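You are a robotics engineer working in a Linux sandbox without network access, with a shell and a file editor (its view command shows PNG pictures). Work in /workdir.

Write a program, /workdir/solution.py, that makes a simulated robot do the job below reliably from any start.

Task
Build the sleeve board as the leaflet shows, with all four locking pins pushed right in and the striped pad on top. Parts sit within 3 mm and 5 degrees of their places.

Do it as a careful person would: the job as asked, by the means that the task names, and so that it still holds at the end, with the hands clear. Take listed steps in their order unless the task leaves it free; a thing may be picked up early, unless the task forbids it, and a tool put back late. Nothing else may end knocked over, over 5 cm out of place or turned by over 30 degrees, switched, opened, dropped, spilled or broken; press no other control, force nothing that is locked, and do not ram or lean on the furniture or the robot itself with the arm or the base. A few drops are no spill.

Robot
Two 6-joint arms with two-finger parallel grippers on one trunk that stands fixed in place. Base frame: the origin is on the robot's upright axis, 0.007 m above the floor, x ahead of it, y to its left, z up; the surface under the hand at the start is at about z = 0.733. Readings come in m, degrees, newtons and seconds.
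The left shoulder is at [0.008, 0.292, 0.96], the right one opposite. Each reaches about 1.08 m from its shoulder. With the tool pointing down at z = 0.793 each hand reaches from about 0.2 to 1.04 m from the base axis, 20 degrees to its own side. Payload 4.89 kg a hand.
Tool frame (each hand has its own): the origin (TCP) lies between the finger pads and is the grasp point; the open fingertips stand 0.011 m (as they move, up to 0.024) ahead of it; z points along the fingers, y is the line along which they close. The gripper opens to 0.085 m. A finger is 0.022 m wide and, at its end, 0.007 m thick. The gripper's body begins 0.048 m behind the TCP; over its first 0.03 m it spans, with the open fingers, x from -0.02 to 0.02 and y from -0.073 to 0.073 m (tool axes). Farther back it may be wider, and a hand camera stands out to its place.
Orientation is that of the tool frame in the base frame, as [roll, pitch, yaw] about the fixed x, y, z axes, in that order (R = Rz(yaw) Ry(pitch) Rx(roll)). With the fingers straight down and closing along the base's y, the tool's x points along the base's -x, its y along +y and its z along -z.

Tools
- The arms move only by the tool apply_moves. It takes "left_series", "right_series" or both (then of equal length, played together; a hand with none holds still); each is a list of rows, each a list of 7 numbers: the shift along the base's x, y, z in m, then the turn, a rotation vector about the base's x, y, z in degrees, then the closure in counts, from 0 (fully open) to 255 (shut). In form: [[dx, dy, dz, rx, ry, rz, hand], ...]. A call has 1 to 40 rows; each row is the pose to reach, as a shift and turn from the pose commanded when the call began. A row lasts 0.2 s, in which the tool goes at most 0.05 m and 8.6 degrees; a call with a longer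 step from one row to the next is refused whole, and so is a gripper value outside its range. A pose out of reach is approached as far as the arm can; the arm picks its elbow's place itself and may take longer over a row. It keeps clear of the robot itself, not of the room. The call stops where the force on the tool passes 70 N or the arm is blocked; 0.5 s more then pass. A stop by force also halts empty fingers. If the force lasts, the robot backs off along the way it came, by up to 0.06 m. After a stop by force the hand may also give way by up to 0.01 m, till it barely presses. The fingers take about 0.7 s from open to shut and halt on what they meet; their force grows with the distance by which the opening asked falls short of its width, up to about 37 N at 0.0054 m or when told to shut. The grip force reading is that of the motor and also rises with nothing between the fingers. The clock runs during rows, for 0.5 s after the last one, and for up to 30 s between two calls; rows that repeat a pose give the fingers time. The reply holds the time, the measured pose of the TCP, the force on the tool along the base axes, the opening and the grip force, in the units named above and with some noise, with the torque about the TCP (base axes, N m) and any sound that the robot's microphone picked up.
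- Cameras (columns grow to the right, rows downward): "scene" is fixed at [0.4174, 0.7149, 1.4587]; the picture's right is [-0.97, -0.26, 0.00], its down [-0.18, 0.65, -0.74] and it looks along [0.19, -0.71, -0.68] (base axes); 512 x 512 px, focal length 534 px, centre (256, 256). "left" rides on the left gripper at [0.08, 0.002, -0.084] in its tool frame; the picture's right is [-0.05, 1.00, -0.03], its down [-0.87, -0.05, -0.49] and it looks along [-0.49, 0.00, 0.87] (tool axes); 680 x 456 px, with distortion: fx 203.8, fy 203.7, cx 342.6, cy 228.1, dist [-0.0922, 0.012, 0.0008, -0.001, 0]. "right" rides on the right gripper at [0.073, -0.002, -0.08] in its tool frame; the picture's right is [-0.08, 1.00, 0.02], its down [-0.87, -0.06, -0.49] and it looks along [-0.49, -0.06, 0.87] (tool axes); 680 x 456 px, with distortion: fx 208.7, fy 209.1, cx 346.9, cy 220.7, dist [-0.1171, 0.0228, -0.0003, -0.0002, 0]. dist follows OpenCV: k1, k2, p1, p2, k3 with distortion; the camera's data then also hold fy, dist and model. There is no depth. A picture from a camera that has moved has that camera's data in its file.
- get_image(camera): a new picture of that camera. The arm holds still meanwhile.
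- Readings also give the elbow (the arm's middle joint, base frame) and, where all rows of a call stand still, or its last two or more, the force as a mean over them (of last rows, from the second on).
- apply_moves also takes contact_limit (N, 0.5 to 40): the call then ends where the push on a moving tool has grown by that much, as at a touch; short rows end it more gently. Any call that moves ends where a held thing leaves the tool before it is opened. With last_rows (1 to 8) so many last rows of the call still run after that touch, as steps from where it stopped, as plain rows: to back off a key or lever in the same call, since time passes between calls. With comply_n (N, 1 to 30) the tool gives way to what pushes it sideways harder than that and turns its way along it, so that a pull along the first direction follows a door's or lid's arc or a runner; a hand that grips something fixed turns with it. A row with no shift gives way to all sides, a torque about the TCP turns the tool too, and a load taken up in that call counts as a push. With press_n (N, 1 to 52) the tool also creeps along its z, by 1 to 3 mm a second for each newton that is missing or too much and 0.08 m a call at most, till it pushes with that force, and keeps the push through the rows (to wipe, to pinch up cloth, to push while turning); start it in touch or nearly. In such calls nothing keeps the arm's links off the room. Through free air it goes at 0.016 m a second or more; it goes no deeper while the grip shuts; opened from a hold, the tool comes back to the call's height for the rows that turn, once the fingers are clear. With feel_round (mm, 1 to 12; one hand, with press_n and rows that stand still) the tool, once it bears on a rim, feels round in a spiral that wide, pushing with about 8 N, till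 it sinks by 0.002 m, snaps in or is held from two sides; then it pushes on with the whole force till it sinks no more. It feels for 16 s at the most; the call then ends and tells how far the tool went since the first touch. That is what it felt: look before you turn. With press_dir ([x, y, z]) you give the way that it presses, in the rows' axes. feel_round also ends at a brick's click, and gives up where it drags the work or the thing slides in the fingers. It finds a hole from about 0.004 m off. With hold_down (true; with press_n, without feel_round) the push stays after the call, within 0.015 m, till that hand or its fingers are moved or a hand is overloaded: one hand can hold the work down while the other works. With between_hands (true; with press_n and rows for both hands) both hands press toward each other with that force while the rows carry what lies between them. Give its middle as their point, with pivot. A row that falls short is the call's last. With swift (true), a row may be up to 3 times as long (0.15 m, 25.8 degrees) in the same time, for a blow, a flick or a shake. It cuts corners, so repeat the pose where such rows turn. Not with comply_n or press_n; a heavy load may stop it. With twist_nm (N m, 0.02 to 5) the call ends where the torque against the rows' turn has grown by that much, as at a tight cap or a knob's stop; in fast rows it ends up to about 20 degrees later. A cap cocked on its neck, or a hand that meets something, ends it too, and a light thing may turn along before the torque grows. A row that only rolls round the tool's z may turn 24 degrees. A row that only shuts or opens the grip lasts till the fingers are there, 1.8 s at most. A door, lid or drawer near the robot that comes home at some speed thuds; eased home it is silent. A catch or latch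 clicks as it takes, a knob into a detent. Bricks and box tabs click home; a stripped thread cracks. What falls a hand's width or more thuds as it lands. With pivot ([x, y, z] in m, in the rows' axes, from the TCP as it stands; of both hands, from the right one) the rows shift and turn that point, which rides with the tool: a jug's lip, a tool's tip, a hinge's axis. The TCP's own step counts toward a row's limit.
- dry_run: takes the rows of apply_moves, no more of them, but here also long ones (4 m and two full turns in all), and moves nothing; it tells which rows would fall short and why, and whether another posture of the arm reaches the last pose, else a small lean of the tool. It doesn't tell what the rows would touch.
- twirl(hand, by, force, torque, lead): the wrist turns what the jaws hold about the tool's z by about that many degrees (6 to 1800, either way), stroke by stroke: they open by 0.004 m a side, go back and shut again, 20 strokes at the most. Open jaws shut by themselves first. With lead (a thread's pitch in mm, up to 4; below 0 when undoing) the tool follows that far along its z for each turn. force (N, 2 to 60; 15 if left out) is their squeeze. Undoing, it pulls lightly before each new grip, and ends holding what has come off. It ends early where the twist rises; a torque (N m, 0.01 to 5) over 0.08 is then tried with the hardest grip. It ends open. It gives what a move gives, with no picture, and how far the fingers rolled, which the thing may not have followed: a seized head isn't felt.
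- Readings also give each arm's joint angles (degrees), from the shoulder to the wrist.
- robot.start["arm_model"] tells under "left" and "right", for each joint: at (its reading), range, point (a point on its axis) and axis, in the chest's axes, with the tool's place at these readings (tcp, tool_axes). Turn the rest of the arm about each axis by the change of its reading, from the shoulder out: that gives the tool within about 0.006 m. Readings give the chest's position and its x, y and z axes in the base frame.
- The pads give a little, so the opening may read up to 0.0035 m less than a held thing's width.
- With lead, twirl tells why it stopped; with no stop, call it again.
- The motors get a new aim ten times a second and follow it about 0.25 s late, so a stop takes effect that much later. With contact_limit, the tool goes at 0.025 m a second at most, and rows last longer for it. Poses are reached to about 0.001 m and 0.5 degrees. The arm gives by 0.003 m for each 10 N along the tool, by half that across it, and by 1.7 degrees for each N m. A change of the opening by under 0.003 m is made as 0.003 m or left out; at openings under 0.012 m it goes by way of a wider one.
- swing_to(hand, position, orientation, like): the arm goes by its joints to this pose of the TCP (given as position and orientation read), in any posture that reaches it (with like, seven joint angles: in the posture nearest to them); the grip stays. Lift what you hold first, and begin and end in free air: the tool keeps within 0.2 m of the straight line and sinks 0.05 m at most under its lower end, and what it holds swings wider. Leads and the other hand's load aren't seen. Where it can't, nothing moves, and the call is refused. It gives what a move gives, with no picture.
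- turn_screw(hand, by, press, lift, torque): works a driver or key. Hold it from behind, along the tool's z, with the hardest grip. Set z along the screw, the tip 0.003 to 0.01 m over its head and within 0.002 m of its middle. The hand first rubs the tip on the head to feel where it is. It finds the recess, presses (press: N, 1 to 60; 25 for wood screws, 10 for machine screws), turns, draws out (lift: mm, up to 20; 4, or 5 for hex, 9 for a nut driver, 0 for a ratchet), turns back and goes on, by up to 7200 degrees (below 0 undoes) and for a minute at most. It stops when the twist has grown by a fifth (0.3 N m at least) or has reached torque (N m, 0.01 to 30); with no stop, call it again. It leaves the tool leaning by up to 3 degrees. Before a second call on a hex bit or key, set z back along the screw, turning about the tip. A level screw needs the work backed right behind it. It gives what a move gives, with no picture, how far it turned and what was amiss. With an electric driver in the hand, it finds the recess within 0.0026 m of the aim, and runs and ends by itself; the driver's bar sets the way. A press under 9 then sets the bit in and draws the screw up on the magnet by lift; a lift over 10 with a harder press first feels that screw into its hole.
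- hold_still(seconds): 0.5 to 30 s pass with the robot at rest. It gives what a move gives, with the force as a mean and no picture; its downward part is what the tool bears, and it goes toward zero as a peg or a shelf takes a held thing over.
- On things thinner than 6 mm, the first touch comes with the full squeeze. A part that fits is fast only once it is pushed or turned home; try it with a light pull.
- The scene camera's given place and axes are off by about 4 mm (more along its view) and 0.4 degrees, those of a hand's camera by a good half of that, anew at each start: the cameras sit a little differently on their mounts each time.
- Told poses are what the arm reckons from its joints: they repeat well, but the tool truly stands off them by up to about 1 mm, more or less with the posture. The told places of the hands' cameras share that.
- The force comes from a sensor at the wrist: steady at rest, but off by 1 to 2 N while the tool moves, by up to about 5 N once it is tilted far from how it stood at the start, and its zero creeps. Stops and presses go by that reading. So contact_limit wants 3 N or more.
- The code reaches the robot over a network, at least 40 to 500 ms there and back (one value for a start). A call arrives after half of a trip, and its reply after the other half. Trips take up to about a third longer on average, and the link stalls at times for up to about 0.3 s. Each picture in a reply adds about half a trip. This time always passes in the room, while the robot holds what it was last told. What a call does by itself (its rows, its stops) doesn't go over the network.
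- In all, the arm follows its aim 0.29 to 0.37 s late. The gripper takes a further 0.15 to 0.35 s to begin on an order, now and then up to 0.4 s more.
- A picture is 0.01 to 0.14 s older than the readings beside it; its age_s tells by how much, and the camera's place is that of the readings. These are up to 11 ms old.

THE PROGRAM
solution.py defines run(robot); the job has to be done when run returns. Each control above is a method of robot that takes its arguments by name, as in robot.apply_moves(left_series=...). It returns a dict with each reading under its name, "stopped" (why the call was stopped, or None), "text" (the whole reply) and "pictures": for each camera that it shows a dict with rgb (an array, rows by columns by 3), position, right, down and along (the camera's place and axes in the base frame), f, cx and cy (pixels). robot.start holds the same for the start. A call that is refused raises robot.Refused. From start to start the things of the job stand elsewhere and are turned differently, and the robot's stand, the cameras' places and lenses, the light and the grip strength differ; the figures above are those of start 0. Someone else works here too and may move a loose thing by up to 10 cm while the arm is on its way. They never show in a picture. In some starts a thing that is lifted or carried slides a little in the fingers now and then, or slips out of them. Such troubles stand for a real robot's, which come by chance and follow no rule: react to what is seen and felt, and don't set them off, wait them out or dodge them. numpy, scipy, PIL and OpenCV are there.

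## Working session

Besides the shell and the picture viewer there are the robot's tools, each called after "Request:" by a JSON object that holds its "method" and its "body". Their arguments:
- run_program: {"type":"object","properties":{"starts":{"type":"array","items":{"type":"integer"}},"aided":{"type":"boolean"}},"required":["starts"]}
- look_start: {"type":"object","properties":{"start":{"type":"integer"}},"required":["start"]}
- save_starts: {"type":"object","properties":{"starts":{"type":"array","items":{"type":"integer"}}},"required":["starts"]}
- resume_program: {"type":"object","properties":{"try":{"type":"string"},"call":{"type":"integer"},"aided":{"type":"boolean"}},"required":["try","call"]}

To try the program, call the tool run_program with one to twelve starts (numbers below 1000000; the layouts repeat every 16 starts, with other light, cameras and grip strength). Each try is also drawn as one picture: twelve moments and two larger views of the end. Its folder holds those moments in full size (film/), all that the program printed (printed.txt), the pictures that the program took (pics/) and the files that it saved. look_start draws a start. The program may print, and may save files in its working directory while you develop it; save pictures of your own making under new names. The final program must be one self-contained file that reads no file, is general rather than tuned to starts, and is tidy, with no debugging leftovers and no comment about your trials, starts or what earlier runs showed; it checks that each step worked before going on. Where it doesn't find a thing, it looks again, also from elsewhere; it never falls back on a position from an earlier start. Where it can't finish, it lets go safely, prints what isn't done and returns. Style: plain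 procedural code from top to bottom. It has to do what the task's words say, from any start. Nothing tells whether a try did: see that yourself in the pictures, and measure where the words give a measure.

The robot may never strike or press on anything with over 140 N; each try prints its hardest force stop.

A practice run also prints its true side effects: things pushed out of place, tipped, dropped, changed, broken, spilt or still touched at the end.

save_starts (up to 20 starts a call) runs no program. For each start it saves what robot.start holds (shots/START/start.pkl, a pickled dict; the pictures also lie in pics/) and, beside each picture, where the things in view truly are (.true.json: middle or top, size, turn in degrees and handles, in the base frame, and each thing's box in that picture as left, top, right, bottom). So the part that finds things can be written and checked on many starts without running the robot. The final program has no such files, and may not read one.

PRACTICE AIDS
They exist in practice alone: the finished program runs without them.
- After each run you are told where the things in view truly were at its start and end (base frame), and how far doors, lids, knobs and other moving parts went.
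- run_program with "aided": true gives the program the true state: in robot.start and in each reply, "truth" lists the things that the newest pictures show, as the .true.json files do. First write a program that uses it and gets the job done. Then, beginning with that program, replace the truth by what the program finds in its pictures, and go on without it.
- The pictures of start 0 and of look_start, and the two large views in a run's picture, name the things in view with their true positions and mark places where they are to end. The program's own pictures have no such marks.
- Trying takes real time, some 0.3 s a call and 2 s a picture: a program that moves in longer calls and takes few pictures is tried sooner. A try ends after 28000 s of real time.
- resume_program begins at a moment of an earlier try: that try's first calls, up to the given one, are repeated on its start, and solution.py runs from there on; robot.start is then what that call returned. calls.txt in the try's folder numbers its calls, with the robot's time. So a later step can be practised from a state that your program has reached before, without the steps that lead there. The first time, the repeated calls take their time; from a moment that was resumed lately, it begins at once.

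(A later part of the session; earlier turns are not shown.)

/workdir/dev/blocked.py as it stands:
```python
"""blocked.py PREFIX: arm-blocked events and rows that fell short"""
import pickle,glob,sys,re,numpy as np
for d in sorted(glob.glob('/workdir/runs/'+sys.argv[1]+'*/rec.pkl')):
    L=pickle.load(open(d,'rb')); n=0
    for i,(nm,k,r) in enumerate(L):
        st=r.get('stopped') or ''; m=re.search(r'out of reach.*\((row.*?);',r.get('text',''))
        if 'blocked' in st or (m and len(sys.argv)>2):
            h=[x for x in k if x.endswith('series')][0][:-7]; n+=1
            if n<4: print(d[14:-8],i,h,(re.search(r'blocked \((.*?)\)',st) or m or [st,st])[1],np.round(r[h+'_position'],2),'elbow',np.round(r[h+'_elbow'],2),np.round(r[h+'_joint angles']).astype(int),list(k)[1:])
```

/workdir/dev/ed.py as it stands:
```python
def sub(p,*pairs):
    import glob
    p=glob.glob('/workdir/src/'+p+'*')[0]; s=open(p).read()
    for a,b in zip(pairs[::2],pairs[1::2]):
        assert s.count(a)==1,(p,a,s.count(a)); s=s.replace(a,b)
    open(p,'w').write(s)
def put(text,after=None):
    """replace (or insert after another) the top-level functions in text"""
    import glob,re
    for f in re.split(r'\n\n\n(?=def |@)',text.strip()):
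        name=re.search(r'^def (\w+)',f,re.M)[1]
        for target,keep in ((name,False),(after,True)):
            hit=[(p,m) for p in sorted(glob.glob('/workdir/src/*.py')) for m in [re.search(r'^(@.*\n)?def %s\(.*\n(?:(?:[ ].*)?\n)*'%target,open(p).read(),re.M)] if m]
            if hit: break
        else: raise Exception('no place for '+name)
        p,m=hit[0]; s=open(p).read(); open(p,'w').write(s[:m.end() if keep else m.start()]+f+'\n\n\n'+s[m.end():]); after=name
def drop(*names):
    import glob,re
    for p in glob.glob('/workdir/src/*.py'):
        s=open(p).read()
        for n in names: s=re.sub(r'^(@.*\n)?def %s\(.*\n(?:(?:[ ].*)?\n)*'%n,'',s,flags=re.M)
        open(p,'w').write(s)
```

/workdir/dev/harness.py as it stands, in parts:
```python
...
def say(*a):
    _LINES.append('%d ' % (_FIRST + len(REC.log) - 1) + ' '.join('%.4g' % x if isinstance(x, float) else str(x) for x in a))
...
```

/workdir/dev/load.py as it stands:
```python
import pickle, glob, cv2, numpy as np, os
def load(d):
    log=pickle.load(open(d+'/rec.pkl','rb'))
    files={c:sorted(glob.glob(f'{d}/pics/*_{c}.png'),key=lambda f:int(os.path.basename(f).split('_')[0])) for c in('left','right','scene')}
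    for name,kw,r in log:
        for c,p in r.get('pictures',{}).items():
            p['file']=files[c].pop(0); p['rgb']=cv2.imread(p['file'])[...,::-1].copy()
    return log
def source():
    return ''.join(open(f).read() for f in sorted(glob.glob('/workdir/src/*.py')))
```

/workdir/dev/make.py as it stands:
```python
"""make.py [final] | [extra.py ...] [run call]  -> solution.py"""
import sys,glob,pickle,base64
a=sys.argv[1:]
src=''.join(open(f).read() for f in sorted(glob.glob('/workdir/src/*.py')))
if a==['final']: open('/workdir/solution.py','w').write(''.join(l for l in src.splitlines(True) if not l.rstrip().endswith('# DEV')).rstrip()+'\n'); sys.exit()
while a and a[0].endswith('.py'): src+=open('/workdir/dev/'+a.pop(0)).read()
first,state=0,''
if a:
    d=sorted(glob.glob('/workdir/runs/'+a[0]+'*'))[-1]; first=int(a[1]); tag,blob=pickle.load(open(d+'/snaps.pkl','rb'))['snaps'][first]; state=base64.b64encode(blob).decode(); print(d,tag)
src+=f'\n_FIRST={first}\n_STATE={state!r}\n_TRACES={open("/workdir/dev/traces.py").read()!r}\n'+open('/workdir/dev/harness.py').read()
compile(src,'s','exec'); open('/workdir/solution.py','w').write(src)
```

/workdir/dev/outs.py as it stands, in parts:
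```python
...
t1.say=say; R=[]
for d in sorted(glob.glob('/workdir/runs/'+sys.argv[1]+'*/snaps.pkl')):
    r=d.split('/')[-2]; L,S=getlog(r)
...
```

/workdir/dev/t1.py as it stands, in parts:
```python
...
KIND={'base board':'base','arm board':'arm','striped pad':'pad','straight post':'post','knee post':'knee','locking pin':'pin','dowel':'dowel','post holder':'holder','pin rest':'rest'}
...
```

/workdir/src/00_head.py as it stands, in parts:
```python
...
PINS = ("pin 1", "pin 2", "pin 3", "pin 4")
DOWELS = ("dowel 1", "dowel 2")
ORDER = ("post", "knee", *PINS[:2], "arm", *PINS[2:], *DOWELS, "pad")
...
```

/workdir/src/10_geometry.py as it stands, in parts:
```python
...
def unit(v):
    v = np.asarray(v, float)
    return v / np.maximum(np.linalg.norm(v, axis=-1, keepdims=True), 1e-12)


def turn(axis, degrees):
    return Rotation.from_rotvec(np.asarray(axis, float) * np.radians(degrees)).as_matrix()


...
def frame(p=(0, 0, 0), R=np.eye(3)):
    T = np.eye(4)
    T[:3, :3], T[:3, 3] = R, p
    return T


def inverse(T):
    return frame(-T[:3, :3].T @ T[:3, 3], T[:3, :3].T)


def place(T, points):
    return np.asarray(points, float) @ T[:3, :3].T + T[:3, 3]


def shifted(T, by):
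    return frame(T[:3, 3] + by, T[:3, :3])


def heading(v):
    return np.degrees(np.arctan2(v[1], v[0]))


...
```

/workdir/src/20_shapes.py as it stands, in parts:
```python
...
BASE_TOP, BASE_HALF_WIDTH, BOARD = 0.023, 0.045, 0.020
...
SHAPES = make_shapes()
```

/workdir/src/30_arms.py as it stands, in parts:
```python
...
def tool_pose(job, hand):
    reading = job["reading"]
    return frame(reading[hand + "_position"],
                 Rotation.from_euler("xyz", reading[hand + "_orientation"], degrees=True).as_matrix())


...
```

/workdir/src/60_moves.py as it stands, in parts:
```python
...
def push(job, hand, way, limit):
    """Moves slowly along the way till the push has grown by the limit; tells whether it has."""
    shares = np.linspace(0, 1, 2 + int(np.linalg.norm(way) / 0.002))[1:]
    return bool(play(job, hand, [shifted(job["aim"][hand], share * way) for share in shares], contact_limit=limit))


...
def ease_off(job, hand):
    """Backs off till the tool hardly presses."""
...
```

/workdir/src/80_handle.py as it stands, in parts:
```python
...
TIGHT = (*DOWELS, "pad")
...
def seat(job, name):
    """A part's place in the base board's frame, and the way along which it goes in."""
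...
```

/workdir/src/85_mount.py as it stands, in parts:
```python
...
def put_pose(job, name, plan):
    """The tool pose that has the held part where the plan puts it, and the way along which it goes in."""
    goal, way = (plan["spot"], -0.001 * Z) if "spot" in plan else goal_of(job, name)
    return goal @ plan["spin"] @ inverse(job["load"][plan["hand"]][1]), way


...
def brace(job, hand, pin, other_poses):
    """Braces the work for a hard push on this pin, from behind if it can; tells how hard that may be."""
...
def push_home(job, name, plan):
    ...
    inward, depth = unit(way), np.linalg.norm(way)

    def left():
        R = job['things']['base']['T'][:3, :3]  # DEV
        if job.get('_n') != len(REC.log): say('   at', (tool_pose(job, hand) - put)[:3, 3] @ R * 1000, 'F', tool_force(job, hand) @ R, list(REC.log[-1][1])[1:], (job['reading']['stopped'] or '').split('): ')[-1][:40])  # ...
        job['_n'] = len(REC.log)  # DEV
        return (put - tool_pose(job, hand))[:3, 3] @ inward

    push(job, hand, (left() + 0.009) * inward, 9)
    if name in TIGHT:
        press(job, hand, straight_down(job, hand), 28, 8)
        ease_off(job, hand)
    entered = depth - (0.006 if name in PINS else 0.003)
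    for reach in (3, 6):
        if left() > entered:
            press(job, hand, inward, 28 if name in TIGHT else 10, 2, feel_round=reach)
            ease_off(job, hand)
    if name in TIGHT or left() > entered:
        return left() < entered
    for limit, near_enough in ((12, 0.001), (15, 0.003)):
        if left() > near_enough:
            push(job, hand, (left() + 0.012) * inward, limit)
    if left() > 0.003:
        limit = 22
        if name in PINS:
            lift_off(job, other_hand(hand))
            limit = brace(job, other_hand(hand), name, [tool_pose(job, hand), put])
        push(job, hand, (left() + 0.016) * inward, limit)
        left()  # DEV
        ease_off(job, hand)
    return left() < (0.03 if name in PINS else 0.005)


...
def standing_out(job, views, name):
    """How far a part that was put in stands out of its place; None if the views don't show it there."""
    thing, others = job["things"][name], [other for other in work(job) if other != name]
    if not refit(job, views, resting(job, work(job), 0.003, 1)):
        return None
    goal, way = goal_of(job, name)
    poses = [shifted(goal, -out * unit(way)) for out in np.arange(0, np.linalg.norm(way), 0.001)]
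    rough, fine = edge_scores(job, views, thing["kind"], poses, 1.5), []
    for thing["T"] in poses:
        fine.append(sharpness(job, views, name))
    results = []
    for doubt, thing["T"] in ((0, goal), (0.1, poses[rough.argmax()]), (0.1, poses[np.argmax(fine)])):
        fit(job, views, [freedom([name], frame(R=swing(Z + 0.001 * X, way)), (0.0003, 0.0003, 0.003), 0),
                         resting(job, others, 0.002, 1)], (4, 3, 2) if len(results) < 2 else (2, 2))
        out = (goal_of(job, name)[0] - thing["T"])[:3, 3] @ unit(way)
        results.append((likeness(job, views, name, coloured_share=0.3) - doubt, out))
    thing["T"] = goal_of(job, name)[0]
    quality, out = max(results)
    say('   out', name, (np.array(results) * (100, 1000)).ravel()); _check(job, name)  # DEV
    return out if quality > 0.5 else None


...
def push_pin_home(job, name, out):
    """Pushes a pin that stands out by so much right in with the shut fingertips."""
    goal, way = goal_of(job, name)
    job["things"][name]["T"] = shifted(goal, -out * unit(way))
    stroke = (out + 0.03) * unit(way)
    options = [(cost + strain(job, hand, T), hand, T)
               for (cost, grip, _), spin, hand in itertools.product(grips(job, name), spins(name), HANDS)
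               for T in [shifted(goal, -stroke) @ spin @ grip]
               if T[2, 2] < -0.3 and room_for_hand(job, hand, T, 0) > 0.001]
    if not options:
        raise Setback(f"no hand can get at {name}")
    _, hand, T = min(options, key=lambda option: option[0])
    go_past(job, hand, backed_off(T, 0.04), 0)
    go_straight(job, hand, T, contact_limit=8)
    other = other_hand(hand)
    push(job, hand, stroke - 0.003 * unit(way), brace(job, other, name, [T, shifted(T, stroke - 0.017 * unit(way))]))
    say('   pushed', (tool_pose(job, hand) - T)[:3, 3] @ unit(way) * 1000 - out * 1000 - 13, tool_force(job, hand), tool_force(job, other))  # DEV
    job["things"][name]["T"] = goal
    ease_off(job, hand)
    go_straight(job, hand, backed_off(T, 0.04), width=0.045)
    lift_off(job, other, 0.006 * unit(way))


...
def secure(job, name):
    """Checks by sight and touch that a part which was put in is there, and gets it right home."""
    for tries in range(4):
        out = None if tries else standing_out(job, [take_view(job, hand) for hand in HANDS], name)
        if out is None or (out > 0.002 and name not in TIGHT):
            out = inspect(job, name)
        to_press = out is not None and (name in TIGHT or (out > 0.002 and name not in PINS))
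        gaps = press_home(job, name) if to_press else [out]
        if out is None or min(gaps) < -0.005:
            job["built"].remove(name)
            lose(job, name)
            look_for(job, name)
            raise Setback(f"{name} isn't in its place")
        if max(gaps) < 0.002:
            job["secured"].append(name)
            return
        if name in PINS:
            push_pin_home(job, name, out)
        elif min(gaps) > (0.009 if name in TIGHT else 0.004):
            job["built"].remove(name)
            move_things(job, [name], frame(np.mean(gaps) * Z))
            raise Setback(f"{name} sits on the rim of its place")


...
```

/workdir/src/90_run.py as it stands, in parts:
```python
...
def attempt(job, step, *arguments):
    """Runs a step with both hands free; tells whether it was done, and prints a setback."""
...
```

Request:
{"method": "run_program", "body": {"starts": [3001,3022,3000,3004,3005], "aided": true}}

```text
start 3001: the program ran to its end; ended at 664 s after 265 calls; force stops 0; side effects: none; picture: runs/040_start3001/film.png
truly, at the start (base frame, m): base board middle [0.634, -0.066, 0.743], turned -81.0 degrees; straight post middle [0.512, 0.123, 0.797], turned -115.0 degrees; knee post middle [0.681, 0.35, 0.802], turned -105.0 degrees; arm board middle [0.738, -0.024, 0.742], turned -86.0 degrees; locking pin middle [0.512, -0.348, 0.749], turned -64.0 degrees; locking pin middle [0.535, -0.396, 0.749], turned -64.0 degrees; locking pin middle [0.559, -0.444, 0.749], turned -64.0 degrees; locking pin middle [0.582, -0.492, 0.749], turned -64.0 degrees; dowel middle [0.677, -0.357, 0.745], turned -65.0 degrees; dowel middle [0.508, -0.185, 0.745], turned 168.0 degrees; striped pad middle [0.839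, -0.032, 0.742], turned -97.0 degrees; pin rest middle [0.548, -0.419, 0.742], turned -64.0 degrees; post holder middle [0.583, 0.289, 0.744], turned 64.0 degrees
truly, at the end (base frame, m): base board middle [0.637, -0.064, 0.743], turned -81.0 degrees; straight post middle [0.614, 0.089, 0.801], turned -82.0 degrees; knee post middle [0.633, -0.039, 0.801], turned -82.0 degrees; arm board middle [0.636, -0.064, 0.857], turned -82.0 degrees; locking pin middle [0.601, -0.005, 0.745], turned -81.0 degrees; locking pin middle [0.587, 0.084, 0.745], turned -81.0 degrees; locking pin middle [0.619, -0.002, 0.856], turned -81.0 degrees; locking pin middle [0.604, 0.088, 0.856], turned -81.0 degrees; striped pad middle [0.636, -0.063, 0.878], turned -82.0 degrees; pin rest middle [0.548, -0.419, 0.742], turned -65.0 degrees; post holder middle [0.583, 0.289, 0.744], turned 64.0 degrees
the sleeve board is built
real 926 s, cpu 151 s

start 3022: the program ran to its end; ended at 972 s after 336 calls; force stops 0; side effects: none; picture: runs/040_start3022/film.png
truly, at the start (base frame, m): base board middle [0.671, -0.025, 0.758], turned -85.0 degrees; straight post middle [0.868, 0.291, 0.808], turned -173.0 degrees; knee post middle [0.547, 0.29, 0.762], turned 79.0 degrees; arm board middle [0.776, -0.016, 0.756], turned -86.0 degrees; locking pin middle [0.698, -0.292, 0.763], turned -83.0 degrees; locking pin middle [0.704, -0.342, 0.763], turned -83.0 degrees; locking pin middle [0.71, -0.392, 0.763], turned -83.0 degrees; locking pin middle [0.716, -0.441, 0.763], turned -83.0 degrees; dowel middle [0.875, -0.276, 0.759], turned -159.0 degrees; dowel middle [0.795, -0.459, 0.759], turned -90.0 degrees; striped pad middle [0.89, -0.043, 0.756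], turned -86.0 degrees; pin rest middle [0.708, -0.367, 0.756], turned -83.0 degrees; post holder middle [0.72, 0.342, 0.759], turned -85.0 degrees
truly, at the end (base frame, m): base board middle [0.672, -0.025, 0.758], turned -85.0 degrees; straight post middle [0.66, 0.12, 0.812], turned 94.0 degrees; knee post middle [0.669, -0.001, 0.812], turned -86.0 degrees; arm board middle [0.671, -0.025, 0.864], turned -86.0 degrees; locking pin middle [0.634, 0.118, 0.759], turned -85.0 degrees; locking pin middle [0.659, 0.035, 0.865], turned -85.0 degrees; locking pin middle [0.651, 0.12, 0.864], turned -85.0 degrees; locking pin middle [0.642, 0.033, 0.759], turned -85.0 degrees; striped pad middle [0.671, -0.025, 0.884], turned -86.0 degrees
dowel 1 slipped out of the fingers
pad doesn't lie in the fingers as it should
the sleeve board is built
real 1185 s, cpu 233 s

start 3000: the program ran to its end; ended at 769 s after 292 calls; force stops 0; side effects: none; picture: runs/040_start3000/film.png
truly, at the start (base frame, m): base board middle [0.558, 0.073, 0.752], turned 83.0 degrees; straight post middle [0.895, 0.312, 0.803], turned -12.0 degrees; knee post middle [0.461, 0.341, 0.797], turned -123.0 degrees; arm board middle [0.71, 0.066, 0.75], turned -80.0 degrees; locking pin middle [0.638, -0.266, 0.757], turned -74.0 degrees; locking pin middle [0.652, -0.314, 0.757], turned -74.0 degrees; locking pin middle [0.666, -0.363, 0.757], turned -74.0 degrees; locking pin middle [0.68, -0.412, 0.757], turned -74.0 degrees; dowel middle [0.878, -0.274, 0.753], turned 170.0 degrees; dowel middle [0.558, -0.207, 0.753], turned 121.0 degrees; striped pad middle [0.804, 0.056, 0.75], turned -87.0 degrees; pin rest middle [0.66, -0.339, 0.75], turned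 -74.0 degrees; post holder middle [0.647, 0.405, 0.753], turned 138.0 degrees
truly, at the end (base frame, m): base board middle [0.558, 0.074, 0.752], turned 83.0 degrees; straight post middle [0.541, -0.072, 0.807], turned -97.0 degrees; knee post middle [0.555, 0.05, 0.806], turned 83.0 degrees; arm board middle [0.557, 0.074, 0.86], turned 83.0 degrees; locking pin middle [0.55, -0.073, 0.861], turned 84.0 degrees; locking pin middle [0.558, 0.012, 0.86], turned 84.0 degrees; locking pin middle [0.576, 0.011, 0.753], turned 83.0 degrees; locking pin middle [0.566, -0.075, 0.754], turned 83.0 degrees; striped pad middle [0.557, 0.073, 0.88], turned 84.0 degrees; post holder middle [0.647, 0.405, 0.753], turned 138.0 degrees
the sleeve board is built
real 1030 s, cpu 171 s

start 3004: the program ran to its end; ended at 666 s after 264 calls; force stops 0; side effects: none; picture: runs/040_start3004/film.png
truly, at the start (base frame, m): base board middle [0.591, -0.097, 0.757], turned -81.0 degrees; straight post middle [0.812, 0.181, 0.81], turned 64.0 degrees; knee post middle [0.513, 0.237, 0.804], turned 127.0 degrees; arm board middle [0.717, -0.101, 0.756], turned -93.0 degrees; locking pin middle [0.547, -0.414, 0.763], turned -117.0 degrees; locking pin middle [0.523, -0.46, 0.763], turned -117.0 degrees; locking pin middle [0.499, -0.507, 0.763], turned -118.0 degrees; locking pin middle [0.475, -0.554, 0.763], turned -117.0 degrees; dowel middle [0.825, -0.425, 0.759], turned -88.0 degrees; dowel middle [0.493, -0.315, 0.759], turned -25.0 degrees; striped pad middle [0.794, -0.114, 0.755], turned -94.0 degrees; pin rest middle [0.512, -0.484, 0.755], turned -117.0 degrees; post holder middle [0.63, 0.279, 0.758], turned -50.0 degrees
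truly, at the end (base frame, m): base board middle [0.594, -0.094, 0.757], turned -82.0 degrees; straight post middle [0.571, 0.056, 0.814], turned -82.0 degrees; knee post middle [0.589, -0.07, 0.814], turned -82.0 degrees; arm board middle [0.593, -0.094, 0.869], turned -82.0 degrees; locking pin middle [0.577, -0.033, 0.869], turned -82.0 degrees; locking pin middle [0.562, 0.055, 0.87], turned -82.0 degrees; locking pin middle [0.558, -0.036, 0.759], turned -82.0 degrees; locking pin middle [0.545, 0.052, 0.759], turned -81.0 degrees; striped pad middle [0.594, -0.094, 0.89], turned -82.0 degrees; pin rest middle [0.512, -0.485, 0.756], turned -117.0 degrees
the sleeve board is built
real 932 s, cpu 155 s

start 3005: the program ran to its end; ended at 686 s after 264 calls; force stops 0; side effects: none; picture: runs/040_start3005/film.png
truly, at the start (base frame, m): base board middle [0.59, 0.043, 0.757], turned -97.0 degrees; straight post middle [0.482, 0.109, 0.811], turned -111.0 degrees; knee post middle [0.757, 0.386, 0.805], turned 77.0 degrees; arm board middle [0.827, 0.035, 0.755], turned 86.0 degrees; locking pin middle [0.642, -0.292, 0.763], turned -92.0 degrees; locking pin middle [0.641, -0.345, 0.763], turned -91.0 degrees; locking pin middle [0.639, -0.399, 0.763], turned -91.0 degrees; locking pin middle [0.638, -0.453, 0.763], turned -91.0 degrees; dowel middle [0.548, -0.41, 0.758], turned -51.0 degrees; dowel middle [0.799, -0.299, 0.758], turned 139.0 degrees; striped pad middle [0.729, 0.015, 0.755], turned -87.0 degrees; pin rest middle [0.641, -0.372, 0.755], turned -91.0 degrees; post holder middle [0.591, 0.378, 0.758], turned -103.0 degrees
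truly, at the end (base frame, m): base board middle [0.593, 0.043, 0.757], turned -97.0 degrees; straight post middle [0.613, 0.198, 0.815], turned -98.0 degrees; knee post middle [0.596, 0.069, 0.815], turned -98.0 degrees; arm board middle [0.593, 0.043, 0.871], turned -98.0 degrees; locking pin middle [0.593, 0.108, 0.871], turned -97.0 degrees; locking pin middle [0.604, 0.199, 0.871], turned -97.0 degrees; locking pin middle [0.574, 0.11, 0.758], turned -97.0 degrees; locking pin middle [0.586, 0.201, 0.759], turned -97.0 degrees; striped pad middle [0.592, 0.043, 0.893], turned -98.0 degrees; post holder middle [0.591, 0.378, 0.758], turned -103.0 degrees; pin rest middle [0.641, -0.372, 0.755], turned -91.0 degrees
the sleeve board is built
real 951 s, cpu 153 s
```

```bash
cd /workdir; cd dev; export OPENBLAS_NUM_THREADS=1; python3 blocked.py 040; grep -h -E "ERR" ../runs/040*/trace.txt ../runs/039*/trace.txt | cut -c1-110 | head -40;  grep -n -B6 -A3 "SETBACK pad" ../runs/040_start3022/trace.txt | cut -c1-200
```

```text
58    ERR knee [0.3 1.7 0.1] -123 13
84    ERR pin 1 [2.2 0.2 0.3] 83 89
136    ERR pin 2 [0.8 1.6 0.2] 83 90
203    ERR dowel 1 [-0.1  1.9  0.3] 121 0
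222    ERR dowel 1 [-0.2 -0.  -5.2] 116 1
229    ERR dowel 2 [ 332.7 -243.7 -116.7] 116 1
248    ERR dowel 2 [-0.4  0.3 -5.2] -114 1
276    ERR pad [ 1.   2.1 -0. ] 83 0
197    ERR dowel 1 [ -0.2   1.2 -11. ] 170 2
222    ERR dowel 2 [-0.3 -0.2 -6. ] -38 2
170    ERR pin 4 [-1.7 -0.7  0.8] -80 90
202    ERR dowel 1 [-0.4 -0.1 -4.4] -1 1
225    ERR dowel 2 [-0.2  0.4 -5.4] -76 1
231    ERR pad [0.4 1.6 0.2] -94 0
97    ERR pin 2 [ 1.7  0.2 -0.4] -91 90
198    ERR dowel 1 [ 1.1  0.1 -5.4] 121 3
223    ERR dowel 2 [ 0.5 -0.2 -4.4] -32 1
89    ERR pin 1 [ 2.2 -0.7 -0. ] -83 90
112    ERR pin 2 [  83.9 -559.6    4. ] -85 90
151    ERR pin 3 [  71.  -424.8    4. ] -85 90
174    ERR pin 4 [ 1.1 -1.8 -0. ] -84 90
241    ERR dowel 1 [ 0.4 -1.  -3.9] -33 0
267    ERR dowel 2 [ 0.9 -1.  -4.9] -66 2
274    ERR pad [0.8 4.4 0. ] -86 0
307    ERR pad [ 1.5 -1.7 -0.9] -86 5
138    ERR pin 1 [-2.1 -0.1 -0.2] -104 90
172    ERR pin 2 [ 0.9  1.7 -0.3] -105 90
255    ERR dowel 1 [ 0.3 -0.1 -4. ] 104 3
280    ERR dowel 2 [ 0.1 -1.3 -5. ] 154 1
100    ERR pin 1 [ 1.7 -0.4  0.1] -97 90
122    ERR pin 2 [ 1.8 -0.3  0.1] -97 90
162    ERR pin 3 [ 2.2 -0.   0.1] -97 90
225    ERR dowel 1 [ 0.   0.5 -3.9] -59 1
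251    ERR dowel 2 [ 0.3  0.5 -3.9] 137 0
278    ERR pad [ 2.1 -0.1 -0.1] -81 0
173    ERR pin 4 [-0.1  1.7  0.2] -42 90
227    ERR dowel 1 [-0.4 -1.  -3.9] 64 1
251    ERR dowel 2 [ 0.4  0.6 -3.9] -36 1
84    ERR pin 1 [-1.8  1.2 -0.1] -96 88
107    ERR pin 2 [-1.   0.4  2.1] -96 90
155-274 >> mount pad
156-274   plan right [ 0. -0. -1.]
157-274    ERR pad [0.8 4.4 0. ] -86 0
158-276    refit pad 1 [np.float64(0.68), np.float64(0.6)] [-0.   0.7  0. ] [-0. -0.  0.]
159-279    width 0.05249 0.0528 [-0.3  0.1 -0.4]
160-285    held pad 2 [] [0. 0. 0.] [0. 0. 0.]
161:285 SETBACK pad doesn't lie in the fingers as it should
162-291 >> mount pad
163-297    refit arm 3 [np.float64(0.88)] [0.2 0.3 0. ] [-0.  0. -0.]
164-297    found pad 3 [836.  -31.6 756. ] [-0.   0.  57.3]
```

View /workdir/runs/040_start3022/film.png

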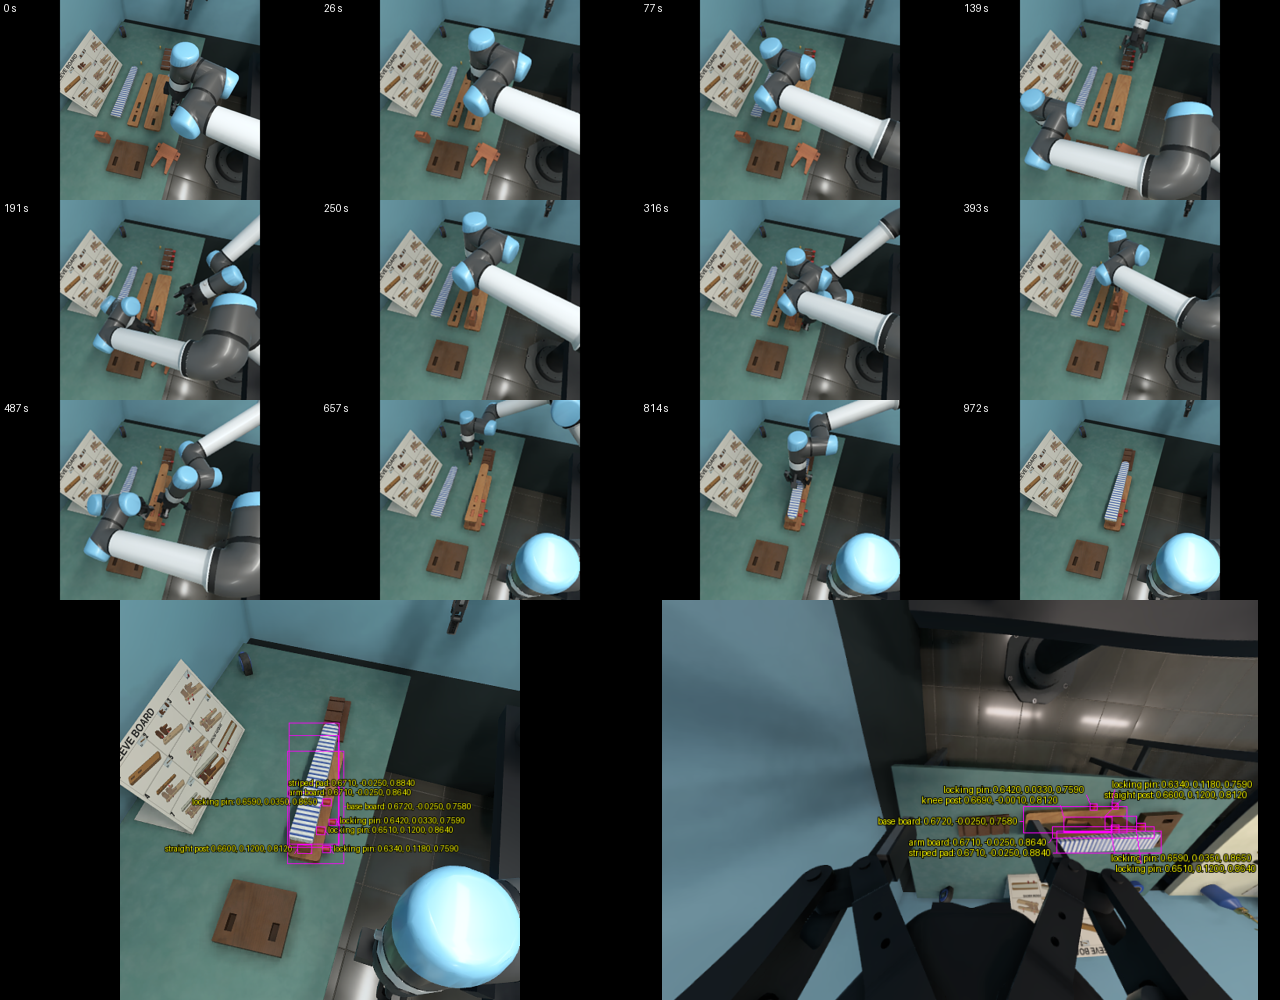

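```bash
cd /workdir/dev; export OPENBLAS_NUM_THREADS=1; cat > verify.py <<'E'
"""verify.py GLOB : errors (mm) of the last true places in aided runs against the seats in the base board's frame"""
from t1 import *
for d in sorted(glob.glob('/workdir/runs/'+sys.argv[1])):
    L=pickle.load(open(d+'/rec.pkl','rb')); last={}; base=None
    for x in L:
        tr=x[2].get('truth') or []
        base=next((t for t in tr if t['name']=='base board'),base)
        if not base: continue
        s=base['size'][0]/.38; B=frame(np.array(base['centre'])-Z*BASE_TOP*s/2,turn(Z,base['yaw']))
        for t in tr:
            k=KIND.get(t['name'])
            for n in ORDER:
                if n.split()[0]!=k: continue
                c=SHAPES[k]['corners']; e=(place(inverse(B),t['centre'])-place(seat(dict(scale=s),n)[0],s*(c.min(0)+c.max(0))/2))*1000
                if np.linalg.norm(e)<30: last[n]=e
    print(d.split('/')[-1],' '.join('%s %s'%(n[0]+n[-1],'%.1f'%np.linalg.norm(last[n])+('(z%.1f)'%last[n][2] if n in DOWELS else '') if n in last else '-') for n in ORDER))
E
python3 verify.py '03[89]*'; python3 verify.py '040*'
```

```text
038_start162 pt 1.5 ke 1.1 p1 2.0 p2 0.8 am 1.5 p3 2.0 p4 0.8 d1 0.8(z0.3) d2 2.3(z0.3) pd 1.4
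038_start163 pt 1.0 ke 0.4 p1 0.9 p2 0.8 am 1.4 p3 1.0 p4 1.1 d1 0.6(z-0.2) d2 1.8(z-0.2) pd 1.2
038_start165 pt 1.1 ke 0.4 p1 1.2 p2 0.8 am 0.2 p3 0.9 p4 0.9 d1 1.0(z-0.4) d2 1.3(z-0.4) pd 1.0
038_start166 pt 0.9 ke 0.3 p1 1.8 p2 1.1 am 0.0 p3 1.3 p4 0.3 d1 1.5(z-0.3) d2 1.0(z-0.3) pd 1.1
038_start186 pt 0.9 ke 0.7 p1 2.9 p2 0.6 am 1.0 p3 1.4 p4 1.2 d1 1.0(z-0.1) d2 1.8(z-0.1) pd 1.0
039_start3007 pt 1.6 ke 1.5 p1 1.7 p2 0.6 am 1.4 p3 0.8 p4 1.0 d1 1.3(z0.2) d2 0.8(z0.2) pd 2.0
039_start3015 pt 0.4 ke 0.5 p1 0.4 p2 0.9 am 0.6 p3 0.6 p4 0.8 d1 0.8(z-0.2) d2 0.9(z-0.2) pd 1.4
039_start3029 pt 1.2 ke 1.1 p1 1.3 p2 1.3 am 1.0 p3 1.8 p4 1.6 d1 0.8(z-0.4) d2 1.9(z-0.4) pd 2.2
039_start3035 pt 1.7 ke 0.9 p1 1.9 p2 1.6 am 1.2 p3 1.7 p4 1.2 d1 1.7(z0.7) d2 1.1(z0.7) pd 2.1
040_start3000 pt 1.0 ke 0.8 p1 0.9 p2 0.8 am 1.0 p3 1.3 p4 0.6 d1 1.2(z-0.1) d2 1.4(z-0.1) pd 1.4
040_start3001 pt 1.3 ke 0.6 p1 0.8 p2 0.5 am 1.2 p3 1.2 p4 0.5 d1 1.3(z0.0) d2 1.7(z0.0) pd 1.5
040_start3004 pt 2.0 ke 1.8 p1 2.2 p2 1.5 am 1.1 p3 2.0 p4 0.8 d1 1.0(z-0.1) d2 0.6(z-0.1) pd 0.4
040_start3005 pt 1.0 ke 0.4 p1 0.8 p2 0.7 am 0.4 p3 1.7 p4 0.4 d1 1.5(z-0.2) d2 0.9(z-0.2) pd 1.0
040_start3022 pt 0.7 ke 0.9 p1 0.7 p2 0.6 am 1.2 p3 1.3 p4 1.0 d1 0.6(z-0.6) d2 1.8(z-0.6) pd 1.2
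```

```bash
cd /workdir/dev; export OPENBLAS_NUM_THREADS=1; python3 - <<'E'
from t1 import *
for r in ('038_start186','040_start3004','039_start3029','039_start3035'):
    L=pickle.load(open(f'/workdir/runs/{r}/rec.pkl','rb')); last={}; base=None
    for i,x in enumerate(L):
        tr=x[2].get('truth') or []
        base=next((t for t in tr if t['name']=='base board'),None)
        if not base: continue
        s=base['size'][0]/.38; B=frame(np.array(base['centre'])-Z*BASE_TOP*s/2,turn(Z,base['yaw']))
        for t in tr:
            k=KIND.get(t['name'])
            for n in ('post','pin 1','pin 2','pin 3','pad','arm'):
                if n.split()[0]!=k: continue
                c=SHAPES[k]['corners']; e=(place(inverse(B),t['centre'])-place(seat(dict(scale=s),n)[0],s*(c.min(0)+c.max(0))/2))*1000
                if np.linalg.norm(e)<5: last.setdefault(n,[]).append(e)
    print(r,{n:(np.mean(np.unique(np.round(e,1),axis=0),0).round(1).tolist(),e[-1].round(1).tolist()) for n,e in last.items()})
E
grep -h -A3 "bear.*" ../runs/038_start186/trace.txt | head -12 | cut -c1-150; grep -h "out pin" ../runs/03[89]*/trace.txt ../runs/040*/trace.txt | tr -d '[]' | awk '{print $6}' | sort -n | tr '\n' ' '
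```

```text
038_start186 {'post': ([-0.2, -0.1, 0.1], [-0.6, 0.6, -0.2]), 'pin 1': ([-0.4, -3.0, -0.4], [-0.1, -2.8, 0.5]), 'pin 2': ([-0.3, -0.1, -0.5], [-0.0, -0.3, -0.5]), 'arm': ([0.1, 0.1, 0.2], [-0.0, -1.0, 0.2]), 'pin 3': ([-0.1, 0.2, 0.5], [-0.7, 0.9, -0.8]), 'pad': ([0.4, -0.8, 0.3], [-0.0, -1.0, -0.3])}
040_start3004 {'post': ([-0.2, -1.0, 0.8], [0.5, -1.9, 0.4]), 'pin 1': ([0.1, -0.5, 0.4], [0.9, -2.0, 0.4]), 'pin 2': ([-0.0, -0.4, 0.4], [0.6, -1.3, 0.4]), 'arm': ([-0.1, -0.7, 0.6], [-0.1, -1.0, 0.4]), 'pin 3': ([-0.1, -2.1, 1.7], [0.2, -1.4, 1.4]), 'pad': ([-0.3, -0.2, 0.5], [-0.0, -0.0, 0.4])}
039_start3029 {'post': ([0.0, 0.9, 1.0], [-0.2, 1.1, 0.4]), 'pin 1': ([-0.4, 1.1, 0.1], [-0.4, 1.1, 0.6]), 'pin 2': ([-0.8, 0.4, 0.6], [-0.8, 0.9, 0.6]), 'arm': ([-0.5, -0.5, 0.2], [-1.0, -0.0, 0.2]), 'pin 3': ([0.2, 1.1, 1.2], [0.0, 1.8, 0.2]), 'pad': ([-0.8, -1.2, 0.2], [-2.0, -1.1, 0.0])}
039_start3035 {'post': ([0.2, -0.9, 0.7], [0.1, -1.7, 0.1]), 'pin 1': ([0.0, -0.7, 0.5], [0.2, -1.8, 0.5]), 'pin 2': ([-0.2, -1.0, -0.5], [-0.2, -1.5, -0.5]), 'arm': ([0.5, -1.2, 0.7], [0.1, -1.0, 0.7]), 'pin 3': ([0.5, -1.4, 1.3], [0.2, -1.7, -0.3]), 'pad': ([0.2, -1.7, 1.0], [0.2, -2.0, 0.7])}
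90    bear left [-7.8 -3.7 50.8] -0.471 30
90    at [  0.8 -65.7   0.5] F [-0.  -0.7 -0.5] ['press_n', 'press_dir', 'hold_down'] 
91    at [ -0.2 -46.5  -0.6] F [-0.8  3.7 -2.6] ['contact_limit'] the force on the tool changed by as much
92    at [ -0.2 -43.3  -1.1] F [-0.8  2.4 -3.8] ['contact_limit'] the force on the tool changed by as much
--
120    bear right [-1.8  4.  51.1] -0.5711 45
120    at [ -0.1 -65.9   0.1] F [-0.2 -0.2 -0.2] ['press_n', 'press_dir', 'hold_down'] 
121    at [  0.1 -53.5   0.2] F [ 0.6  2.  -1.3] ['contact_limit'] the force on the tool changed by as much
122    at [  0.1 -49.5   0.1] F [ 1.   2.2 -1.6] ['contact_limit'] the force on the tool changed by as much
--
161    bear left [-4.6 -3.6 50.1] -0.7536 45
161    at [  0.  -65.7   0.4] F [-0.2 -0.8 -0.7] ['press_n', 'press_dir', 'hold_down'] 
-1.9 -1.1 -1.1 -1.1 -1. -1. -0.8 -0.8 -0.8 -0.7 -0.7 -0.6 -0.6 -0.6 -0.6 -0.6 -0.5 -0.5 -0.5 -0.4 -0.3 -0.2 -0.1 -0.1 -0.1 -0. 0. 0. 0. 0.1 0.1 0.1 0.1 0.1 0.1 0.2 0.2 0.2 0.2 0.3 0.3 0.3 0.3 0.3 0.4 0.4 0.4 0.4 0.5 0.5 0.5 0.6 0.6 0.7 0.7 0.8 0.8 
```

```bash
cd /workdir/dev; export OPENBLAS_NUM_THREADS=1; sed -n '/>> mount pin 1/,/>> mount arm/p' ../runs/038_start186/trace.txt | cut -c1-130; python3 - <<'E'
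from t1 import *
r='038_start186'
L=pickle.load(open(f'/workdir/runs/{r}/rec.pkl','rb')); prev=None
for i,x in enumerate(L):
    tr=x[2].get('truth') or []
    base=next((t for t in tr if t['name']=='base board'),None); post=next((t for t in tr if t['name']=='straight post'),None)
    if not base or not post: continue
    s=base['size'][0]/.38
    for t in tr:
        if t['name']=='locking pin':
            e=(np.subtract(t['centre'],post['centre'])@turn(Z,base['yaw']))*1000
            if abs(e[0])<10 and e[2]<-30 and abs(e[1])<100:
                v=round(e[1]+25*s,1)
                if v!=prev: print(i,v,end='; ')
                prev=v
E
```

```text
75 >> mount pin 1
75   plan right [ 1.  -0.   0.2]
77    refit pin 1 1 [np.float64(0.93)] [0.  0.3 1.2] [ 0.2 -0.  -0. ]
80    width 0.01639 0.0165 [-0.5  0.2 -0.4]
86    held pin 1 2 [84.  77.7 73.7 78.  75.8] [ 2.9 -0.   2.6] [ 0.1 -0.7 -0. ]
86    refit base 2 [np.float64(0.91)] [1.  0.8 0. ] [-0.   0.   0.2]
86    ERR pin 1 [ 3.   0.2 -1.6] -87 90
90    bear left [-7.8 -3.7 50.8] -0.471 30
90    at [  0.8 -65.7   0.5] F [-0.  -0.7 -0.5] ['press_n', 'press_dir', 'hold_down'] 
91    at [ -0.2 -46.5  -0.6] F [-0.8  3.7 -2.6] ['contact_limit'] the force on the tool changed by as much
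92    at [ -0.2 -43.3  -1.1] F [-0.8  2.4 -3.8] ['contact_limit'] the force on the tool changed by as much
93    at [-0.3  6.4 -0.9] F [ -0.8 -12.6  -2.8] ['contact_limit'] 
97    mount pin 1 -> None
97 >> secure pin 1
99    refit base 2 [np.float64(0.45), np.float64(0.8)] [-0.2  3.4 -0. ] [-0.   0.  -1.3]
99    out pin 1 [52.5  0.7 57.5  3.  57.5  3. ]
99    ERR pin 1 [3.1 0.  0. ] -87 90
105    refit base 2 [np.float64(0.9)] [ 0.1 -0.  -0. ] [-0.   0.   0.1]
105    refit base 2 [np.float64(0.89)] [ 0. -0. -0.] [ 0. -0.  0.]
105    out pin 1 [83.8  0.8 74.8  2.3 74.8  2.3]
105    ERR pin 1 [ 2.9 -0.3  0. ] -87 90
105    secure pin 1 -> None
105 >> mount pin 2
105   plan left [ 1.  -0.   0.2]
108    refit pin 2 1 [np.float64(0.95)] [ 0.  -0.8  0.4] [-0.1 -0.   0. ]
111    width 0.01639 0.0165 [0.4 0.3 0.6]
116    held pin 2 2 [88.8 85.2 79.2 84.6 84. ] [ 1.2  0.  -0. ] [-0.2  0.1 -0. ]
116    refit base 2 [np.float64(0.9)] [-0.7  0.  -0. ] [ 0.  -0.  -0.2]
120    bear right [-1.8  4.  51.1] -0.5711 45
120    at [ -0.1 -65.9   0.1] F [-0.2 -0.2 -0.2] ['press_n', 'press_dir', 'hold_down'] 
121    at [  0.1 -53.5   0.2] F [ 0.6  2.  -1.3] ['contact_limit'] the force on the tool changed by as much
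122    at [  0.1 -49.5   0.1] F [ 1.   2.2 -1.6] ['contact_limit'] the force on the tool changed by as much
123    at [0.1 4.8 0.2] F [-0.5  1.1 -0.7] ['contact_limit'] the force on the tool changed by as much
127    mount pin 2 -> None
127 >> secure pin 2
129    refit base 2 [np.float64(0.92)] [1.3 0.9 0. ] [ 0.  -0.  -0.9]
129    out pin 2 [95.5 -0.1 85.6 -0.1 79.7 -0. ]
129    secure pin 2 -> None
129 >> mount arm
87 -66.6; 90 -67.6; 91 -54.5; 92 -52.5; 93 -2.4; 120 -3.4; 121 -2.4; 123 -3.4; 126 -2.4; 162 -3.4; 172 -2.4; 174 -3.4; 177 -2.4; 181 -4.4; 182 -3.4; 183 -2.4; 188 -3.4; 206 -2.4; 208 -3.4; 213 -2.4; 214 -3.4; 215 -2.4; 218 -1.4; 219 -2.4; 220 -3.4; 247 -2.4; 265 -3.4; 266 -2.4; 274 -4.4; 276 -3.4; 
```

```bash
cd /workdir/dev; export OPENBLAS_NUM_THREADS=1; cat > pins2.py <<'E'
"""pins2.py GLOB...: true final stand-out of each pin (mm, mean over later readings), its pushes (position, force, stopped), and the visual result"""
from t1 import *
import re
for d in sorted(sum((glob.glob('/workdir/runs/'+g) for g in sys.argv[1:]),[])):
    if not os.path.exists(d+'/trace.txt') or pickle.load(open(d+'/snaps.pkl','rb'))['first']: continue
    L=pickle.load(open(d+'/rec.pkl','rb')); T=open(d+'/trace.txt').read().splitlines(); out=[]
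    for n in PINS:
        done=[int(l.split()[0]) for l in T if f'secure {n} ->' in l]
        if not done: continue
        es=[]
        for x in L[done[-1]:]:
            tr=x[2].get('truth') or []
            base=next((t for t in tr if t['name']=='base board'),None); post=next((t for t in tr if t['name']=='straight post'),None); arm=next((t for t in tr if t['name']=='arm board'),None)
            if not base or not post or (n in PINS[2:] and not arm): continue
            s=base['size'][0]/.38; c=np.array(base['centre']); yaw=heading(c-post['centre'])
            if n in PINS[2:]: c[:2]=arm['centre'][:2]; yaw=heading(c-post['centre'])
            B=frame(c-Z*BASE_TOP*s/2,turn(Z,yaw))
            for t in tr:
                e=(place(inverse(B),t['centre'])-place(seat(dict(scale=s),n)[0],s*.04*Z))*1000
                if t['name']=='locking pin' and np.linalg.norm(e)<30: es.append(round(-e[1],1))
        i=max(k for k,l in enumerate(T) if f'>> mount {n}' in l); j=max(k for k,l in enumerate(T) if f'secure {n} ->' in l); P=[]
        for l in T[i:j]:
            v=[float(a) for a in re.findall(r'-?\d+\.\d*',l)]
            if ' at [' in l and 'hold_down' not in l: P.append('%.0f/%.0f%s'%(v[1],-v[4],'f' if 'feel' in l else '!' if 'force on' in l else ''))
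            if ' brace ' in l or ' pushed ' in l: P.append(l.split()[1])
            if ' out pin' in l: P.append('<%s>'%' '.join('%.0f:%.1f'%(a,b) for a,b in zip(v[::2],v[1::2])))
        e=np.mean(np.unique(es)) if es else np.nan
        if os.environ.get('ALL') or e>float(os.environ.get('MIN',1)) or len(P)>2: print(d.split('/')[-1].replace('start',''),n[-1],'%.1f'%e,' '.join(P))
E
python3 pins2.py '03[2-9]*' '040*' 2>&1 | cut -c1-170
```

```text
032_144 1 -0.1 -1/2! -1/4! <100:-0.4 90:-0.3>
032_144 2 0.2 -1/2! -1/2! <100:0.2 90:0.3>
032_148 2 0.2 -46/-2! 3/0! <100:-0.4 90:-0.4>
032_148 4 0.1 -53/-1! -47/-3! 3/1! <98:0.2 88:0.2>
037_161 1 0.2 -48/-5! 1/-1! <100:-0.8 90:-0.8>
037_161 4 -0.1 -1/0! -1/1! <100:0.9 90:0.9>
037_164 1 1.0 -61/2! -13/2f 1/-2! <97:0.8 85:0.9>
037_170 1 0.4 -48/-3! 4/-2! <96:-0.6 86:-0.6>
038_163 1 -0.1 -12/7 -12/6 -12/6 brace -10/3 8/24 4/9 <100:-0.6 90:-0.7 90:-0.6>
038_166 1 0.2 -54/1! -27/5f -26/5 -26/5 brace -26/6 9/25 5/9 <100:-1.1 90:0.1 90:-1.1>
038_166 2 -0.1 -46/-4! 1/1! <100:-1.9 90:-1.8 90:-1.4>
038_186 1 2.9 -46/-4! -43/-2! 6/13 <52:0.7 58:3.0 58:3.0> <84:0.8 75:2.3 75:2.3>
038_186 2 -0.0 -54/-2! -50/-2! 5/-1! <96:-0.1 86:-0.1 80:-0.0>
038_186 3 0.2 -49/0! -9/1! -4/-1! brace -7/6 9/27 4/8 <100:0.4 90:0.6 90:0.7>
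038_186 4 -0.0 -54/-2! -52/-3! -49/-2! brace -52/5 10/26 5/9 <98:0.1 88:0.1 88:0.1>
039_3007 1 -0.5 -2/5! -1/3! <100:-0.8 90:-0.8 90:-0.7>
039_3007 2 -0.4 -1/4! -1/3! <93:-1.0 83:-1.0 84:-0.9>
039_3007 3 -0.0 -62/3! -0/3 <94:0.5 84:0.5 73:0.2>
039_3035 1 0.6 -2/0! -1/0! <86:0.1 76:0.2 73:0.0>
039_3035 2 0.8 -2/1! -1/1! <90:0.4 68:3.4 80:0.5>
040_3000 1 0.3 -55/-1! -2/2! <100:-0.8 90:-0.9 90:-0.8>
040_3000 2 -0.0 -53/-2! -1/-1! <100:-1.0 90:-1.1 90:-0.8>
040_3000 3 -0.4 -33/-2! -31/1! 0/4! <100:-0.2 90:-0.2 90:-0.1>
040_3000 4 0.1 -34/-1! -31/-3! -0/2! <98:0.1 88:0.1 88:-0.1>
040_3001 1 0.2 -56/-3! -8/-4! 3/-1! <100:-0.6 90:-0.6 90:-0.5>
040_3004 2 0.5 -55/-2! 1/-1! <100:-0.1 90:-0.1 90:-0.1>
040_3004 3 0.1 -33/2! 0/3! <100:0.1 90:0.1 90:0.2>
040_3004 4 0.1 -34/-1! -0/4! <96:0.2 86:0.2 86:0.2>
040_3022 1 0.6 -43/-5! -0/2! <81:-0.6 73:-0.5 62:-0.5>
040_3022 3 0.3 -46/-2! 1/2! <98:-0.1 88:-0.1 86:-0.2>
040_3022 4 0.1 -30/0! 0/3! <98:-0.4 88:-0.4 88:-0.3>
```

```bash
cd /workdir; grep -c " pushed " runs/*/trace.txt | grep -v ":0"; grep -h " pushed " runs/*/trace.txt | head; cd dev; export OPENBLAS_NUM_THREADS=1; ALL=1 python3 pins2.py '02[3-9]*' '03*' '040*' 2>/dev/null > /tmp/allpins.txt; wc -l /tmp/allpins.txt; echo "last push not stopped, no brace:"; grep -v brace /tmp/allpins.txt | grep -E "[0-9] <" | cut -c1-120; echo "out >1:"; awk '$3>1.0' /tmp/allpins.txt | cut -c1-140
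```

```text
177 /tmp/allpins.txt
last push not stopped, no brace:
027_42 1 -0.3 -52/-3! -50/-3! 6/13 <93:0.2 83:0.2>
038_186 1 2.9 -46/-4! -43/-2! 6/13 <52:0.7 58:3.0 58:3.0> <84:0.8 75:2.3 75:2.3>
039_3007 3 -0.0 -62/3! -0/3 <94:0.5 84:0.5 73:0.2>
out >1:
038_186 1 2.9 -46/-4! -43/-2! 6/13 <52:0.7 58:3.0 58:3.0> <84:0.8 75:2.3 75:2.3>
```

```bash
cd /workdir/dev; export OPENBLAS_NUM_THREADS=1; python3 - <<'E'
from ed import *
put('''
def push_to_stop(job, hand, way, limit):
    """Like push, but where the way ends with the part still sliding, goes on till the push grows."""
    if not push(job, hand, way, limit):
        push(job, hand, 0.012 * unit(way), 4)
''', after='push')
sub('85','''    push(job, hand, (left() + 0.009) * inward, 9)''','''    push_to_stop(job, hand, (left() + 0.009) * inward, 9)''',
'''            push(job, hand, (left() + 0.012) * inward, limit)''','''            push_to_stop(job, hand, (left() + 0.012) * inward, limit)''',
'''        push(job, hand, (left() + 0.016) * inward, limit)''','''        push_to_stop(job, hand, (left() + 0.016) * inward, limit)''',
'''    push(job, hand, stroke - 0.003 * unit(way), brace(job, other, name, [T, shifted(T, stroke - 0.017 * unit(way))]))
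''','''    limit = brace(job, other, name, [T, shifted(T, stroke - 0.017 * unit(way))])
    push_to_stop(job, hand, stroke - 0.003 * unit(way), limit)
''',
'''    results = []
    for doubt, thing["T"] in ((0, goal), (0.1, poses[rough.argmax()]), (0.1, poses[np.argmax(fine)])):
''','''    results, out_doubt = [], -0.02 if name in PINS else 0.1
    for doubt, thing["T"] in ((0, goal), (out_doubt, poses[rough.argmax()]), (out_doubt, poses[np.argmax(fine)])):
''',
'''    for tries in range(4):
        out = None if tries''','''    allowed = 0.0015 if name in PINS else 0.002
    for tries in range(4):
        out = None if tries''',
'''(out > 0.002 and name not in TIGHT)''','''(out > allowed and name not in TIGHT)''',
'''(out > 0.002 and name not in PINS)''','''(out > allowed and name not in PINS)''',
'''max(gaps) < 0.002''','''max(gaps) < allowed''')
E
cat > exp8.py <<'E'


_push_home = push_home
_left_out = {}
def push_home(job, name, plan):
    if name not in PINS or name in _left_out: return _push_home(job, name, plan)
    hand = plan["hand"]; put, way = put_pose(job, name, plan)
    k = int(job['scale'] * 1e4) % 4
    _left_out[name] = out = [0.0025, 0.004, 0.010, 0.025][(PINS.index(name) + k) % 4]
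    for limit in (9, 12, 15):
        left = (put - tool_pose(job, hand))[:3, 3] @ unit(way)
        if left > out + 0.003: push(job, hand, (left - out + 0.003) * unit(way), limit)
    left = (put - tool_pose(job, hand))[:3, 3] @ unit(way)
    if left > 0.035: return _push_home(job, name, plan)
    ease_off(job, hand); say('   LEFT OUT', name, out * 1000, left * 1000)
    return True
def build(job):
    for name in ORDER[:7]:
        job.update(hindered=[], setbacks=0)
        if not any(attempt(job, add_part, name) for _ in range(10)):
            return
E
python3 make.py exp8.py
```

```text
(no output)
```

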